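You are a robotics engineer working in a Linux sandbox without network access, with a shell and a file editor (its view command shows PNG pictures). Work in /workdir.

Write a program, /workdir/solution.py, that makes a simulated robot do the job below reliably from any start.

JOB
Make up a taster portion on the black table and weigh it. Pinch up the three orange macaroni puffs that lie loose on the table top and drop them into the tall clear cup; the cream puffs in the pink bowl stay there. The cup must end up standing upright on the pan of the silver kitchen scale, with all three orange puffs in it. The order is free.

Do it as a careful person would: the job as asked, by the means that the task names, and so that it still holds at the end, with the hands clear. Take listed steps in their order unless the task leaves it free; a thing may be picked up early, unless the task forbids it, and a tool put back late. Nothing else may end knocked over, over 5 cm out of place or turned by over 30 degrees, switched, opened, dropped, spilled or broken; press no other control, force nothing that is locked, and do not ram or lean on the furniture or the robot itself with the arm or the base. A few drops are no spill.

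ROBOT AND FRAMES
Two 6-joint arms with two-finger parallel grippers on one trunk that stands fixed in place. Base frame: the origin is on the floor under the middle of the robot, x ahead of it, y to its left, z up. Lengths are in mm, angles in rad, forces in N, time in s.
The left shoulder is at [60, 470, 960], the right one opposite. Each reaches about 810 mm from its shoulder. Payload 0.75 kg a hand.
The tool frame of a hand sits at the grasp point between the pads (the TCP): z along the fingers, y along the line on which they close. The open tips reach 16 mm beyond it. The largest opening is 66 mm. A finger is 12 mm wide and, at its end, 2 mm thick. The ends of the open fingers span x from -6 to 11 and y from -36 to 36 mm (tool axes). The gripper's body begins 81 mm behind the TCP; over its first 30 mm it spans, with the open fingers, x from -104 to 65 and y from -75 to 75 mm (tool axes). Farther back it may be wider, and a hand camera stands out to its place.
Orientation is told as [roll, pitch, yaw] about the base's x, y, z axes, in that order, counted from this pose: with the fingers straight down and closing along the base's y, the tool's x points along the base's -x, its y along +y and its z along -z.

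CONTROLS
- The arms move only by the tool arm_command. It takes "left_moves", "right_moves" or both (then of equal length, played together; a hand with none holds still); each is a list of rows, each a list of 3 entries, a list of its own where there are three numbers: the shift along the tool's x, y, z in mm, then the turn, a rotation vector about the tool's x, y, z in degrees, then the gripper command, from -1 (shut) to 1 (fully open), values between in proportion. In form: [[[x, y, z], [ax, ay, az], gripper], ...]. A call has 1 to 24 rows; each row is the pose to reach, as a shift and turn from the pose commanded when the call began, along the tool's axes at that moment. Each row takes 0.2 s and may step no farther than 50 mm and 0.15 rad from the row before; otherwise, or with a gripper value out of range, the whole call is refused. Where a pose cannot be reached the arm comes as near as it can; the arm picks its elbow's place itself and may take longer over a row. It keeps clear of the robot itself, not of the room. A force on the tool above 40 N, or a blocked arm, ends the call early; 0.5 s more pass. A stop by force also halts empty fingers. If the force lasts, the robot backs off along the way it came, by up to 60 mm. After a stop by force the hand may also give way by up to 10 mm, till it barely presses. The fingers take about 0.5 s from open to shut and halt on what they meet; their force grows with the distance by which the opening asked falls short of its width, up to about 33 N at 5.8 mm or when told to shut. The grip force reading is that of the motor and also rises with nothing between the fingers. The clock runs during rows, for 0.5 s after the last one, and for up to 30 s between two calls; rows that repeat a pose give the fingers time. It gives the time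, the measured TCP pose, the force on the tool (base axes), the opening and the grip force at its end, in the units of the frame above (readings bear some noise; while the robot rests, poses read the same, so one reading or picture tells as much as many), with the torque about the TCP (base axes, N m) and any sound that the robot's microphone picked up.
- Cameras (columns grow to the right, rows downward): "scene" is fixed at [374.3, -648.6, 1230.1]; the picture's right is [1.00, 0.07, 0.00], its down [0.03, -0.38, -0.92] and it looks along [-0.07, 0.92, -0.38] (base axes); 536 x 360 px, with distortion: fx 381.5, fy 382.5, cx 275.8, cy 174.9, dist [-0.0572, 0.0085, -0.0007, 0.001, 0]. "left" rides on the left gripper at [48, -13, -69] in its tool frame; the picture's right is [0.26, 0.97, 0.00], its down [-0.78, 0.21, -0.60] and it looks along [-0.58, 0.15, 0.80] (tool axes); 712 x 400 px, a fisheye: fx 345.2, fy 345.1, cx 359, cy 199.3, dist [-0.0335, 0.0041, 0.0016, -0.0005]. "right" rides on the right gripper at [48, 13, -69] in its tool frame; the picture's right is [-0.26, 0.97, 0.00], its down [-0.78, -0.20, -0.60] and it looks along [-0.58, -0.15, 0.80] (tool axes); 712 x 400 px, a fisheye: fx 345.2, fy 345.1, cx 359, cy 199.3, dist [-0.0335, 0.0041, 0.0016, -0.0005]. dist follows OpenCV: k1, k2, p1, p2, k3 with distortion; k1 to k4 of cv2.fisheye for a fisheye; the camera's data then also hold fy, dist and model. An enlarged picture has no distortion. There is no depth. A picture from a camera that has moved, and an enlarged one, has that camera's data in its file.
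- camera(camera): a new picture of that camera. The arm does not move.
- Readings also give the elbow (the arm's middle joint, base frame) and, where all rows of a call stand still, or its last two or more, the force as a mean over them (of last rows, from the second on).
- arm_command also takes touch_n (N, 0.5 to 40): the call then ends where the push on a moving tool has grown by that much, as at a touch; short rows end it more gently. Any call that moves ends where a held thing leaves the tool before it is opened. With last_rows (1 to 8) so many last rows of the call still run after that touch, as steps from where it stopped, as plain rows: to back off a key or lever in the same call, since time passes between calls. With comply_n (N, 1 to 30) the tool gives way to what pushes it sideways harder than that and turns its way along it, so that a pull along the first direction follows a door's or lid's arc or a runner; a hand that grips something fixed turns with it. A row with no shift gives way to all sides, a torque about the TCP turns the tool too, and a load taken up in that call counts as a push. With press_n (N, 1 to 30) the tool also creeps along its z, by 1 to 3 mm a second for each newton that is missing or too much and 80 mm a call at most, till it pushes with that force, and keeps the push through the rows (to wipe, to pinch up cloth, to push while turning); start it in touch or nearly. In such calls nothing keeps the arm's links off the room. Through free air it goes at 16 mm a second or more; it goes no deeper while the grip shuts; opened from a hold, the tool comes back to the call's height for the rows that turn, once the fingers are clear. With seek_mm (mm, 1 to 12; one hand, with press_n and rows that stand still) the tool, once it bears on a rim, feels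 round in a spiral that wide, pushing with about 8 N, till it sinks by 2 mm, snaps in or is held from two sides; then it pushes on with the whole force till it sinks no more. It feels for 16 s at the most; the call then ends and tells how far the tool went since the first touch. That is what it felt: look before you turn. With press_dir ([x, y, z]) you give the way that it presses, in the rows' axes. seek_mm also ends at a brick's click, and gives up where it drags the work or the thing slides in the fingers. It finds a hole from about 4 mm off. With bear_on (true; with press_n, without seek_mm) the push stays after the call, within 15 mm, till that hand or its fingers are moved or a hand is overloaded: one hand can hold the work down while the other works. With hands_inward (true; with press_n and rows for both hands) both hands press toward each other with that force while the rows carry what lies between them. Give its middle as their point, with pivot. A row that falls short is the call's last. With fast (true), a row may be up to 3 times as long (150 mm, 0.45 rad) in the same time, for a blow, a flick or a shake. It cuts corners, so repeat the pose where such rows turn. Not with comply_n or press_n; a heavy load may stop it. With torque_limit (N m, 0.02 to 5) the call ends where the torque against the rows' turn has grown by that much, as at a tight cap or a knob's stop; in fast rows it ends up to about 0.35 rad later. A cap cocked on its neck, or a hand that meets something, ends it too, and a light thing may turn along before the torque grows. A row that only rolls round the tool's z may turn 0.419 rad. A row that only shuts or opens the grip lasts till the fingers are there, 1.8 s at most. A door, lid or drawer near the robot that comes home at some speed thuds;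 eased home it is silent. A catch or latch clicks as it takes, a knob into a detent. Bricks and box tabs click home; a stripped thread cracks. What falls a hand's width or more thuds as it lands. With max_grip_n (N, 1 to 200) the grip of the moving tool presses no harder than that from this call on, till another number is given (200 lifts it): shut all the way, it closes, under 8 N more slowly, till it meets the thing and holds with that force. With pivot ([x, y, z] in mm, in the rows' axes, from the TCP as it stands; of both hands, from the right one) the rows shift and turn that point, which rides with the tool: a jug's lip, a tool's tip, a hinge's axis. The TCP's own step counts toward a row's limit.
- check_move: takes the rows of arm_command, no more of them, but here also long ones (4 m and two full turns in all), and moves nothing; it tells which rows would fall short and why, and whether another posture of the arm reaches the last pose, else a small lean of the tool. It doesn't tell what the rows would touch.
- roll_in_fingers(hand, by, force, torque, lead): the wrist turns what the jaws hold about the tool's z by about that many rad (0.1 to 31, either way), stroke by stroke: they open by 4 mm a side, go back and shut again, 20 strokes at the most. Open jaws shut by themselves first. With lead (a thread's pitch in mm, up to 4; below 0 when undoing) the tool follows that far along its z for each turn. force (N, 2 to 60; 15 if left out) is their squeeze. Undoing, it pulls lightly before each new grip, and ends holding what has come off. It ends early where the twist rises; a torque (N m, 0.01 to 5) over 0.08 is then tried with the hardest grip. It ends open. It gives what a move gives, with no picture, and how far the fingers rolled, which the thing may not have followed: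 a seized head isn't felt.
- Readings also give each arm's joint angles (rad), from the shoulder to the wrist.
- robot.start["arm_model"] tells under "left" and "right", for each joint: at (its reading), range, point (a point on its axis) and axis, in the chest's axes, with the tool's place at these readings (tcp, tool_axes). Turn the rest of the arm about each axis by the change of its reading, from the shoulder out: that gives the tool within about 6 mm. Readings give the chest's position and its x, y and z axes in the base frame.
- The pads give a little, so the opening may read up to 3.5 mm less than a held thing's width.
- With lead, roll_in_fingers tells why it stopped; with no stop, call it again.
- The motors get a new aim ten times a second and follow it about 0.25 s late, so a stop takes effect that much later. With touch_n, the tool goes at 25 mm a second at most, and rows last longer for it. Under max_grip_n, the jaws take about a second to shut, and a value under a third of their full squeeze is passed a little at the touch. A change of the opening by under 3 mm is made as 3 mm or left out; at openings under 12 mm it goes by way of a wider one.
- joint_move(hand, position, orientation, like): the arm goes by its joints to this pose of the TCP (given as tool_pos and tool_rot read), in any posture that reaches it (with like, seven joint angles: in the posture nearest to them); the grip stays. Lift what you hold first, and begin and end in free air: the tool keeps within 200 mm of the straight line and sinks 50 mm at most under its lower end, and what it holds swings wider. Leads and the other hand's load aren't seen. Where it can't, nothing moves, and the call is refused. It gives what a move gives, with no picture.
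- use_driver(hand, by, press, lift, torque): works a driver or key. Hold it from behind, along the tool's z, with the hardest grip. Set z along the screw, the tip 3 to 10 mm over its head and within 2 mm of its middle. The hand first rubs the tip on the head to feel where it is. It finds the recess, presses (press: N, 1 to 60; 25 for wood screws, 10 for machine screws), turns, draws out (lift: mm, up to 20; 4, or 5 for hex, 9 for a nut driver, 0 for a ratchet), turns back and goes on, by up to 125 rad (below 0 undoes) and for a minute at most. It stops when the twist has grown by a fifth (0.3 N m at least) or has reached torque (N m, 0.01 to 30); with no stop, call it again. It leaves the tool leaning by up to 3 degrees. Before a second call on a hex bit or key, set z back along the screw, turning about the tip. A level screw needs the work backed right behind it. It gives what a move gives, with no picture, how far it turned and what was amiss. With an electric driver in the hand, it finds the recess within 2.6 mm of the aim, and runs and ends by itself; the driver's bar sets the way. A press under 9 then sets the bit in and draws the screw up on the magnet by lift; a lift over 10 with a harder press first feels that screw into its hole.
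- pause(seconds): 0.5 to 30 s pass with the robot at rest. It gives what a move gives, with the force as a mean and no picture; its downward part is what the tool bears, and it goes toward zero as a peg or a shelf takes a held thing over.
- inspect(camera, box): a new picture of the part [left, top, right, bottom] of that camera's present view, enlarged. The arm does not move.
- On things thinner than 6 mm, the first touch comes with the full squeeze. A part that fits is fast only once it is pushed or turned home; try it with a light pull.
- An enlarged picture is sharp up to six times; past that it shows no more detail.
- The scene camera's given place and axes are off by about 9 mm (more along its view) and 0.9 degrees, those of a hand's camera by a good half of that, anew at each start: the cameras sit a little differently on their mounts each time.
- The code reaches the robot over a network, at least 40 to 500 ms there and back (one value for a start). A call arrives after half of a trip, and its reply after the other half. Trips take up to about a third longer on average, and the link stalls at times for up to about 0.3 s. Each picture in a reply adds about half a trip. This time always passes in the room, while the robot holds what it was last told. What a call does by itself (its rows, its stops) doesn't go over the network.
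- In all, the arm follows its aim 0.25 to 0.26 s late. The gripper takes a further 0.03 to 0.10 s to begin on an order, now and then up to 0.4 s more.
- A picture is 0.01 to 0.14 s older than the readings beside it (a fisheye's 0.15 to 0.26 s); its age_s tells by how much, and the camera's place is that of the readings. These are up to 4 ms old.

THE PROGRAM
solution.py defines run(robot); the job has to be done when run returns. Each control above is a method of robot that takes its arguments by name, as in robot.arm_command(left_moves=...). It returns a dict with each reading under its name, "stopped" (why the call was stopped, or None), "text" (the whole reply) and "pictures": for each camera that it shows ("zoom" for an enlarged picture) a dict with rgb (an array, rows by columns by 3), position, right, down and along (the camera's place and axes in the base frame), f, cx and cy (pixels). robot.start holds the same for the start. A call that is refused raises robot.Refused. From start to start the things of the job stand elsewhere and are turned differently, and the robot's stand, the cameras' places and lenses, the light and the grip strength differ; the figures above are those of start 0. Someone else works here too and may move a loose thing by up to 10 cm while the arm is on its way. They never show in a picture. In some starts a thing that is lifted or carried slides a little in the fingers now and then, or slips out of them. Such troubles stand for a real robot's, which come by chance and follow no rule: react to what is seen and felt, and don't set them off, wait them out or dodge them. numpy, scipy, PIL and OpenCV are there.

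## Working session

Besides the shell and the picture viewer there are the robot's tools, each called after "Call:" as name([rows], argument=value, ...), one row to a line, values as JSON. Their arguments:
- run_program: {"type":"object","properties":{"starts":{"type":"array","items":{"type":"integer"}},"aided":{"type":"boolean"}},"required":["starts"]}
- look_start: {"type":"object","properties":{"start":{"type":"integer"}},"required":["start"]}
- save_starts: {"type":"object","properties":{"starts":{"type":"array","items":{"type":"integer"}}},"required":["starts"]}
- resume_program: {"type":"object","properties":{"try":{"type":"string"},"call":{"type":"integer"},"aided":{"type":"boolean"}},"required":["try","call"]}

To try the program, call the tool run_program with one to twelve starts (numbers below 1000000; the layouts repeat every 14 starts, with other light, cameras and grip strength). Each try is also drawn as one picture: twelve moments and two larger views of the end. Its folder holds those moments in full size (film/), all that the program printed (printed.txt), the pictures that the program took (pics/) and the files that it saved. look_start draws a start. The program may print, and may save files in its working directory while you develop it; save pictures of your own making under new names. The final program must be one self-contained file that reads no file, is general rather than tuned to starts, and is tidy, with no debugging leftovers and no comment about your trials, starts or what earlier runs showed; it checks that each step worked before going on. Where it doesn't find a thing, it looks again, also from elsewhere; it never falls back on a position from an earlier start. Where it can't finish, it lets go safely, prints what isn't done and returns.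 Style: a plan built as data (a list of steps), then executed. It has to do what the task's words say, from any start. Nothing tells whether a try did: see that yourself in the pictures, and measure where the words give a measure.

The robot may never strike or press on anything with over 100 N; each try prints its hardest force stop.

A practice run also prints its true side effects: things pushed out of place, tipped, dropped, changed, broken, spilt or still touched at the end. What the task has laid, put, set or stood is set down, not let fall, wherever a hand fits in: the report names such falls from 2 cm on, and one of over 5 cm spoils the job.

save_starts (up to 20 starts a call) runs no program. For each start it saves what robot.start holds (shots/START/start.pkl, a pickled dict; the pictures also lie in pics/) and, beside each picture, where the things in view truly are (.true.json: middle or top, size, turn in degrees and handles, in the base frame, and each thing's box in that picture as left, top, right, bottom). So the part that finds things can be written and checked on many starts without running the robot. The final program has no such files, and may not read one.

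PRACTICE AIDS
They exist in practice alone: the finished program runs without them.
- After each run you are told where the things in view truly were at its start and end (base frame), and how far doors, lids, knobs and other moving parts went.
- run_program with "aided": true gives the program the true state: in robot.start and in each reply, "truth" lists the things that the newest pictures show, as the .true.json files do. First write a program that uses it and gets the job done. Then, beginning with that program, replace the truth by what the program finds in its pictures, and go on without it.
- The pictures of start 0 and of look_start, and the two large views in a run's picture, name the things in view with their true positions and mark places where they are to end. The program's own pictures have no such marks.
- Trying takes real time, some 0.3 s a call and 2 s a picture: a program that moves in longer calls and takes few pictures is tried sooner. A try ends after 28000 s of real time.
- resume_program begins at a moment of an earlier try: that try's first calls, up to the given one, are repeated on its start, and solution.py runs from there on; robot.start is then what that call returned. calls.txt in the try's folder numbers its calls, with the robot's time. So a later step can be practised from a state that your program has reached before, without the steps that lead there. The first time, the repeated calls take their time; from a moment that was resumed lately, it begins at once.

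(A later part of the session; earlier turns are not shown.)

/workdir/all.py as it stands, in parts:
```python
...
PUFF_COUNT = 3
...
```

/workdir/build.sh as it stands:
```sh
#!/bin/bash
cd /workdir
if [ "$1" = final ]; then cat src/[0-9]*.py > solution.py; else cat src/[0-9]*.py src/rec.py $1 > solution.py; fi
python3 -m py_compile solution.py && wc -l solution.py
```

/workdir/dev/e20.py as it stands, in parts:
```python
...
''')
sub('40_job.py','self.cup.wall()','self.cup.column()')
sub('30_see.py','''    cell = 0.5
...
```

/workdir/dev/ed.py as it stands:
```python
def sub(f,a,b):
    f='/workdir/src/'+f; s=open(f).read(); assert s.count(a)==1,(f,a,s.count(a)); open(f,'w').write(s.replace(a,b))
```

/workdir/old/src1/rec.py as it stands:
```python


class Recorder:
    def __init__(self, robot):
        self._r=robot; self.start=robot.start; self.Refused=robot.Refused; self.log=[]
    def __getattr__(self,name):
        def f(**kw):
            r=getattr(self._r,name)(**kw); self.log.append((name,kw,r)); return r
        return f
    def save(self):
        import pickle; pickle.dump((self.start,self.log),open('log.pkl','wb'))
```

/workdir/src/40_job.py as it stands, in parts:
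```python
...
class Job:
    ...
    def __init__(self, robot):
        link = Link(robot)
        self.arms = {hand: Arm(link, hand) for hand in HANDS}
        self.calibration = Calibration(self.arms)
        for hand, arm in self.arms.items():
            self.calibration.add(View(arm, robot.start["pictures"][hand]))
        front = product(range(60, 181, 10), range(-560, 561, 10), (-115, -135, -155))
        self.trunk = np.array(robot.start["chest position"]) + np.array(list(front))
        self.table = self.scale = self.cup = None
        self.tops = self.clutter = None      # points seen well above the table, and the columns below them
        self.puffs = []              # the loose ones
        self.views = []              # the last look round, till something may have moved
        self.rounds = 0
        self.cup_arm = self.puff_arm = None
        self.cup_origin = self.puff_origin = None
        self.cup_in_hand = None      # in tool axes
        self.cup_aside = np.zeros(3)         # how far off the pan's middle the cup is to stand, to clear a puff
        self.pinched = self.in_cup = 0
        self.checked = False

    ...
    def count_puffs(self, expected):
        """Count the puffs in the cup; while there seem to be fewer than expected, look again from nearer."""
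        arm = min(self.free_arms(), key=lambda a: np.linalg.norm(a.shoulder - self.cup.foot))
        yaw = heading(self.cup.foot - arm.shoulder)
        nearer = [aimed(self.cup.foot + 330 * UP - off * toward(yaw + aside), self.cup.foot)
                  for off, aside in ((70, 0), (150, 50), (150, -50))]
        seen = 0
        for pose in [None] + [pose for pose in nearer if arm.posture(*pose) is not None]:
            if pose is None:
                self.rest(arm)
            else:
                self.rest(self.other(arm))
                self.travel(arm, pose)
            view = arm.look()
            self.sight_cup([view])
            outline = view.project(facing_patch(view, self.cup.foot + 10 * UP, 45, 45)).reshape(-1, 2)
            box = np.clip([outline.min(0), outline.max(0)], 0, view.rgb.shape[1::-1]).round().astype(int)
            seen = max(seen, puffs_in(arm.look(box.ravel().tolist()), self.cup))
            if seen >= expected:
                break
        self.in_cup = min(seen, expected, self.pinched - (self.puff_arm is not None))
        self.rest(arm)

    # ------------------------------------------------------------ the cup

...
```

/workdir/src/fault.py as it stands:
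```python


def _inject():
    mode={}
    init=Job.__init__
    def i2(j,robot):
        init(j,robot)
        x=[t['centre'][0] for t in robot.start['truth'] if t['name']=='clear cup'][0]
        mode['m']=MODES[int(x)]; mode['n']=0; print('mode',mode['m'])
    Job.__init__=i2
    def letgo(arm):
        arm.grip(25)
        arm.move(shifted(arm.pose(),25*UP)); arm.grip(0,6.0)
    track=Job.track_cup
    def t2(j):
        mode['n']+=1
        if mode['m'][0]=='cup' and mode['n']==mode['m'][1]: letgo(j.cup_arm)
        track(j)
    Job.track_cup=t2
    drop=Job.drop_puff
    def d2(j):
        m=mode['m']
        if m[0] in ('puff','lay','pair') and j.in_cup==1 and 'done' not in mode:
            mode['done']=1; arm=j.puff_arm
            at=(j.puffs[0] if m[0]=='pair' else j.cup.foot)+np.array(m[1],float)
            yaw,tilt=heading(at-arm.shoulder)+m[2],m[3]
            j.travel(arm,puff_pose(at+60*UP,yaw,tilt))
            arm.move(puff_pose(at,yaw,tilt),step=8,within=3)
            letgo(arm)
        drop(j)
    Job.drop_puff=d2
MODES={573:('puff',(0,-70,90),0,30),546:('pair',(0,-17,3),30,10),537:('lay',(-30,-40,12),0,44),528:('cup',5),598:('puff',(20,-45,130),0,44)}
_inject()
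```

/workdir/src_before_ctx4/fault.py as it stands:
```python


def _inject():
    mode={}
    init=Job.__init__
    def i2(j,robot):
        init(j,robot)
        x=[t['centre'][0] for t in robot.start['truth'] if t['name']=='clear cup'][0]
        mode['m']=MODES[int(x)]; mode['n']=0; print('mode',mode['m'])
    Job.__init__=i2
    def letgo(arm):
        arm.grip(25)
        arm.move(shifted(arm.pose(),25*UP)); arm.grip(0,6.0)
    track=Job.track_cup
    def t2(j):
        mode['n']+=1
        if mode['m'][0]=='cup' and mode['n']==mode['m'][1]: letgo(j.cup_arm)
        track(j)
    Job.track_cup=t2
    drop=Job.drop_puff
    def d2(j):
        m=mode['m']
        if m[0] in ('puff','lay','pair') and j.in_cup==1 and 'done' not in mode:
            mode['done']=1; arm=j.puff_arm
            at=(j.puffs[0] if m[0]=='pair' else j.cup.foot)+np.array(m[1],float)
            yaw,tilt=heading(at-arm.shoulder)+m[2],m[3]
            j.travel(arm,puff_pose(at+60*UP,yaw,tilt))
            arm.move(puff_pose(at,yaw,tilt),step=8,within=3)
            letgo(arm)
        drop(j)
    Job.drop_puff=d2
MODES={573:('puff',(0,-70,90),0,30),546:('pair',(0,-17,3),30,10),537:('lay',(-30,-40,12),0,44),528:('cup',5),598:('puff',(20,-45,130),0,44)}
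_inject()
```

View /workdir/runs/015_start5/film.png

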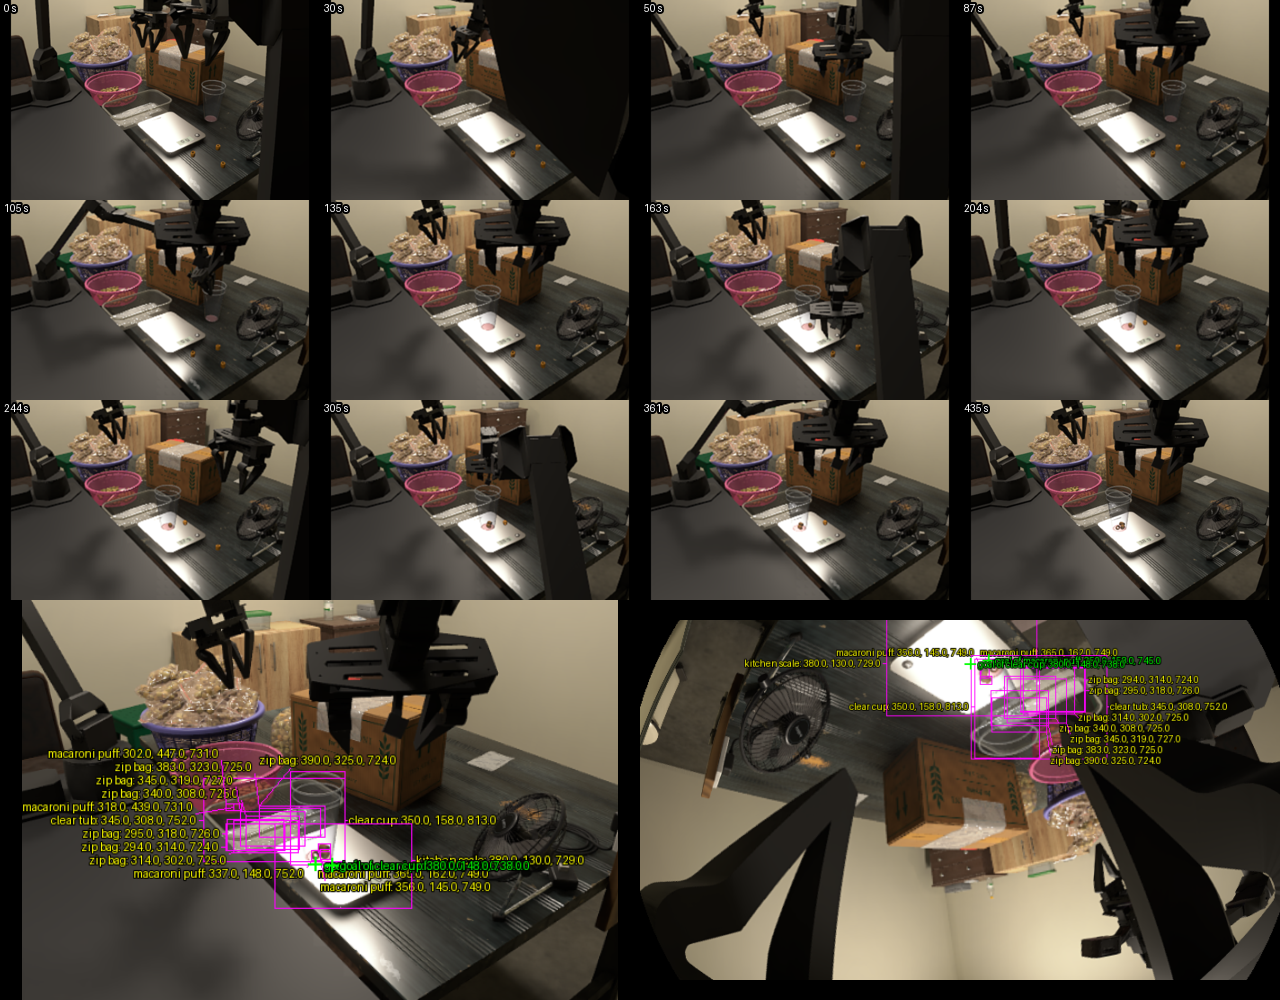

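```bash
cd /workdir/dev && python3 - <<'EOF'
from ed import sub
sub('40_job.py','''        self.in_cup = min(seen, expected, self.pinched - (self.puff_arm is not None))
''','''        self.in_cup = min(seen, expected, self.pinched - (self.puff_arm is not None))
        if self.in_cup == PUFF_COUNT:
            self.cup_aside = np.zeros(3)
''')
sub('40_job.py','''# how far off the pan's middle the cup is to stand, to clear a puff''','''# how far off the pan's middle the cup stands while it bars a puff''')
EOF
cd .. && ./build.sh src/fault.py
```

```text
1494 solution.py
```

Call:
run_program(starts=[2,5,7,6], aided=true)

```text
start 2: the program ran to its end; ended at 507 s after 301 calls; force stops 0; side effects: none; picture: runs/016_start2/film.png
truly, at the start (base frame, mm): macaroni puff middle [302.0, -120.0, 728.0], turned 147.0 degrees; clear cup middle [598.0, 115.0, 795.0], turned -88.0 degrees; macaroni puff middle [336.0, -163.0, 728.0], turned 11.0 degrees; macaroni puff middle [447.0, -182.0, 728.0], turned -177.0 degrees; kitchen scale pan top [380.0, 98.0, 738.0], turned 0.0 degrees; kitchen scale middle [380.0, 80.0, 729.0], turned 0.0 degrees; clear tub middle [344.0, 258.0, 752.0], turned -89.0 degrees; zip bag middle [314.0, 252.0, 725.0]; kitchen scale tare button middle [435.0, -6.0, 739.0], slid to -0.0 (shut 0.0, open 2.0); zip bag middle [340.0, 258.0, 725.0]; zip bag middle [294.0, 264.0, 724.0]; zip bag middle [295.0, 268.0, 726.0]; fan rotor middle [577.0, -141.0, 825.0], turned to -0.0 degrees (shut 0.0, open 360.0); fan head middle [579.0, -143.0, 822.0], turned to 42.0 degrees (shut 0.0, open 60.0); zip bag middle [345.0, 270.0, 727.0]; zip bag middle [382.0, 273.0, 725.0]
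truly, at the end (base frame, mm): macaroni puff middle [371.0, 106.0, 749.0], turned 169.0 degrees; clear cup middle [378.0, 96.0, 813.0], turned -113.0 degrees; macaroni puff middle [393.0, 99.0, 749.0], turned -151.0 degrees; macaroni puff middle [381.0, 82.0, 749.0], turned -28.0 degrees; kitchen scale pan top [380.0, 98.0, 738.0], turned 0.0 degrees; clear tub middle [344.0, 258.0, 752.0], turned -89.0 degrees; zip bag middle [295.0, 268.0, 726.0]; zip bag middle [294.0, 264.0, 724.0]; zip bag middle [314.0, 252.0, 725.0]; zip bag middle [340.0, 258.0, 725.0]; zip bag middle [345.0, 270.0, 727.0]; zip bag middle [382.0, 273.0, 725.0]; zip bag middle [390.0, 275.0, 724.0]; macaroni puff middle [318.0, 389.0, 731.0], turned -70.0 degrees; macaroni puff middle [302.0, 397.0, 731.0], turned -65.0 degrees; macaroni puff middle [290.0, 408.0, 731.0], turned -28.0 degrees
truly, parts that move: kitchen scale tare button slides from 0 (shut) to 2 (open) mm: -0 at the start, -0 to -0 on the way, -0 at the end; fan rotor turns from 0 (shut) to 360 (open) degrees: -0 at the start, -0 to -0 on the way, -0 at the end; fan head turns from 0 (shut) to 60 (open) degrees: 42 at the start, 42 to 42 on the way, 42 at the end; box front flap turns from 0 (shut) to 170 (open) degrees: -0 at the start, -0 to -0 on the way, -0 at the end; box back flap turns from 0 (shut) to 170 (open) degrees: -0 at the start, -0 to -0 on the way, -0 at the end; fan switch slides from 0 (shut) to 14 (open) mm: 0 at the start, 0 to 0 on the way, 0 at the end
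mode ('puff', (20, -45, 130), 0, 44)
drop puff 2 into the cup: the puff has slipped out of the fingers
pinch up puff 3: no hand can get at a loose puff
Done: the cup stands on the pan with the three orange puffs in it.

start 5: the program ran to its end; ended at 329 s after 199 calls; force stops 0; side effects: none; picture: runs/016_start5/film.png
truly, at the start (base frame, mm): macaroni puff middle [456.0, -38.0, 728.0], turned -139.0 degrees; clear cup middle [573.0, 118.0, 795.0], turned 132.0 degrees; macaroni puff middle [365.0, -16.0, 728.0], turned -7.0 degrees; macaroni puff middle [407.0, -108.0, 728.0], turned -87.0 degrees; kitchen scale pan top [380.0, 148.0, 738.0], turned 0.0 degrees; kitchen scale middle [380.0, 130.0, 729.0], turned 0.0 degrees; clear tub middle [345.0, 308.0, 752.0], turned -89.0 degrees; kitchen scale tare button middle [435.0, 44.0, 739.0], slid to -0.0 (shut 0.0, open 2.0); zip bag middle [314.0, 302.0, 725.0]; zip bag middle [340.0, 308.0, 725.0]; zip bag middle [294.0, 314.0, 724.0]; zip bag middle [295.0, 318.0, 726.0]; zip bag middle [345.0, 319.0, 727.0]; zip bag middle [383.0, 323.0, 725.0]; zip bag middle [390.0, 325.0, 724.0]; box front flap middle [612.0, 401.0, 927.0], turned to -0.0 degrees (shut 0.0, open 170.0)
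truly, at the end (base frame, mm): macaroni puff middle [382.0, 161.0, 749.0], turned 157.0 degrees; clear cup middle [379.0, 147.0, 813.0], turned 130.0 degrees; macaroni puff middle [379.0, 135.0, 749.0], turned 133.0 degrees; macaroni puff middle [363.0, 149.0, 749.0], turned 10.0 degrees; kitchen scale pan top [380.0, 148.0, 738.0], turned 0.0 degrees; clear tub middle [345.0, 308.0, 752.0], turned -89.0 degrees; zip bag middle [295.0, 318.0, 726.0]; zip bag middle [314.0, 302.0, 725.0]; zip bag middle [294.0, 314.0, 724.0]; zip bag middle [340.0, 308.0, 725.0]; zip bag middle [345.0, 319.0, 727.0]; zip bag middle [383.0, 323.0, 725.0]; zip bag middle [390.0, 325.0, 724.0]; kitchen scale middle [380.0, 130.0, 729.0], turned 0.0 degrees; macaroni puff middle [318.0, 439.0, 731.0], turned -70.0 degrees; macaroni puff middle [302.0, 447.0, 731.0], turned -65.0 degrees
truly, parts that move: kitchen scale tare button slides from 0 (shut) to 2 (open) mm: -0 at the start, -0 to -0 on the way, -0 at the end; box front flap turns from 0 (shut) to 170 (open) degrees: -0 at the start, -0 to -0 on the way, -0 at the end; fan rotor turns from 0 (shut) to 360 (open) degrees: -0 at the start, -0 to -0 on the way, -0 at the end; fan head turns from 0 (shut) to 60 (open) degrees: 42 at the start, 42 to 42 on the way, 42 at the end; fan switch slides from 0 (shut) to 14 (open) mm: 0 at the start, 0 to 0 on the way, 0 at the end
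mode ('puff', (0, -70, 90), 0, 30)
drop puff 2 into the cup: the puff has slipped out of the fingers
Done: the cup stands on the pan with the three orange puffs in it.

start 7: the program ran to its end; ended at 382 s after 200 calls; force stops 0; side effects: none; picture: runs/016_start7/film.png
truly, at the start (base frame, mm): macaroni puff middle [412.0, -122.0, 728.0], turned 83.0 degrees; clear cup middle [546.0, 87.0, 795.0], turned 79.0 degrees; macaroni puff middle [380.0, -192.0, 728.0], turned 176.0 degrees; macaroni puff middle [387.0, -58.0, 728.0], turned -15.0 degrees; kitchen scale pan top [380.0, 98.0, 738.0], turned 0.0 degrees; kitchen scale middle [380.0, 80.0, 729.0], turned 0.0 degrees; kitchen scale tare button middle [435.0, -6.0, 739.0], slid to -0.0 (shut 0.0, open 2.0); fan rotor middle [577.0, -141.0, 825.0], turned to -0.0 degrees (shut 0.0, open 360.0); fan head middle [579.0, -143.0, 822.0], turned to 42.0 degrees (shut 0.0, open 60.0); clear tub middle [344.0, 258.0, 752.0], turned -89.0 degrees; zip bag middle [314.0, 252.0, 725.0]; zip bag middle [340.0, 258.0, 725.0]; zip bag middle [294.0, 264.0, 724.0]; zip bag middle [295.0, 268.0, 726.0]; zip bag middle [345.0, 270.0, 727.0]; zip bag middle [382.0, 273.0, 725.0]
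truly, at the end (base frame, mm): macaroni puff middle [372.0, 92.0, 749.0], turned -58.0 degrees; clear cup middle [382.0, 95.0, 813.0], turned 75.0 degrees; macaroni puff middle [383.0, 79.0, 750.0], turned 109.0 degrees; macaroni puff middle [387.0, 105.0, 749.0], turned -117.0 degrees; kitchen scale pan top [380.0, 98.0, 738.0], turned 0.0 degrees; clear tub middle [344.0, 258.0, 752.0], turned -89.0 degrees; zip bag middle [295.0, 268.0, 726.0]; zip bag middle [294.0, 264.0, 724.0]; zip bag middle [314.0, 252.0, 725.0]; zip bag middle [340.0, 258.0, 725.0]; zip bag middle [345.0, 270.0, 727.0]; zip bag middle [382.0, 273.0, 725.0]; zip bag middle [390.0, 275.0, 724.0]; macaroni puff middle [318.0, 389.0, 731.0], turned -70.0 degrees; macaroni puff middle [302.0, 397.0, 731.0], turned -65.0 degrees; macaroni puff middle [290.0, 408.0, 731.0], turned -28.0 degrees
truly, parts that move: kitchen scale tare button slides from 0 (shut) to 2 (open) mm: -0 at the start, -0 to -0 on the way, -0 at the end; fan rotor turns from 0 (shut) to 360 (open) degrees: -0 at the start, -0 to -0 on the way, -0 at the end; fan head turns from 0 (shut) to 60 (open) degrees: 42 at the start, 42 to 42 on the way, 42 at the end; box front flap turns from 0 (shut) to 170 (open) degrees: -0 at the start, -0 to -0 on the way, -0 at the end; fan switch slides from 0 (shut) to 14 (open) mm: 0 at the start, 0 to 0 on the way, 0 at the end
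mode ('pair', (0, -17, 3), 30, 10)
drop puff 2 into the cup: the puff has slipped out of the fingers
Done: the cup stands on the pan with the three orange puffs in it.

start 6: the program ran to its end; ended at 302 s after 163 calls; force stops 0; side effects: none; picture: runs/016_start6/film.png
truly, at the start (base frame, mm): macaroni puff middle [335.0, -168.0, 728.0], turned 9.0 degrees; clear cup middle [528.0, 55.0, 795.0], turned 0.0 degrees; macaroni puff middle [289.0, -124.0, 728.0], turned 8.0 degrees; macaroni puff middle [323.0, -70.0, 728.0], turned 157.0 degrees; kitchen scale pan top [380.0, 98.0, 738.0], turned 0.0 degrees; fan rotor middle [577.0, -141.0, 825.0], turned to -0.0 degrees (shut 0.0, open 360.0); fan head middle [579.0, -143.0, 822.0], turned to 42.0 degrees (shut 0.0, open 60.0); kitchen scale tare button middle [435.0, -6.0, 739.0], slid to -0.0 (shut 0.0, open 2.0); kitchen scale middle [380.0, 80.0, 729.0], turned 0.0 degrees; clear tub middle [344.0, 258.0, 752.0], turned -89.0 degrees; zip bag middle [314.0, 252.0, 725.0]; zip bag middle [295.0, 268.0, 726.0]; zip bag middle [294.0, 264.0, 724.0]; zip bag middle [340.0, 258.0, 725.0]; desk fan middle [607.0, -171.0, 777.0], turned -136.0 degrees; zip bag middle [345.0, 270.0, 727.0]
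truly, at the end (base frame, mm): macaroni puff middle [388.0, 111.0, 749.0], turned -110.0 degrees; clear cup middle [381.0, 96.0, 813.0], turned 5.0 degrees; macaroni puff middle [395.0, 93.0, 749.0], turned 60.0 degrees; macaroni puff middle [375.0, 84.0, 749.0], turned -16.0 degrees; kitchen scale pan top [380.0, 98.0, 738.0], turned 0.0 degrees; clear tub middle [344.0, 258.0, 752.0], turned -89.0 degrees; zip bag middle [295.0, 268.0, 726.0]; zip bag middle [294.0, 264.0, 724.0]; zip bag middle [314.0, 252.0, 725.0]; zip bag middle [340.0, 258.0, 725.0]; zip bag middle [345.0, 270.0, 727.0]; zip bag middle [382.0, 273.0, 725.0]; zip bag middle [390.0, 275.0, 724.0]; macaroni puff middle [318.0, 389.0, 731.0], turned -70.0 degrees; macaroni puff middle [302.0, 397.0, 731.0], turned -65.0 degrees; macaroni puff middle [290.0, 408.0, 731.0], turned -28.0 degrees
truly, parts that move: fan rotor turns from 0 (shut) to 360 (open) degrees: -0 at the start, -0 to -0 on the way, -0 at the end; fan head turns from 0 (shut) to 60 (open) degrees: 42 at the start, 42 to 42 on the way, 42 at the end; kitchen scale tare button slides from 0 (shut) to 2 (open) mm: -0 at the start, -0 to -0 on the way, -0 at the end; box front flap turns from 0 (shut) to 170 (open) degrees: -0 at the start, -0 to -0 on the way, -0 at the end; box back flap turns from 0 (shut) to 170 (open) degrees: -0 at the start, -0 to -0 on the way, -0 at the end; fan switch slides from 0 (shut) to 14 (open) mm: 0 at the start, 0 to 0 on the way, 0 at the end
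mode ('cup', 5)
stand the cup on the pan: the cup has slipped out of the fingers
put the cup back: the cup has slipped out of the fingers
Done: the cup stands on the pan with the three orange puffs in it.
```

```bash
cd /workdir && ./build.sh final && awk 'length>120{print FILENAME": "FNR": "length}' solution.py; grep -n -i "truth\|pickle\|open(" solution.py; md5sum solution.py; cp solution.py final_candidate_1.py
```

```text
1411 solution.py
9e48b61cc2ff2e3d7ac10c5744edb28d  solution.py
```

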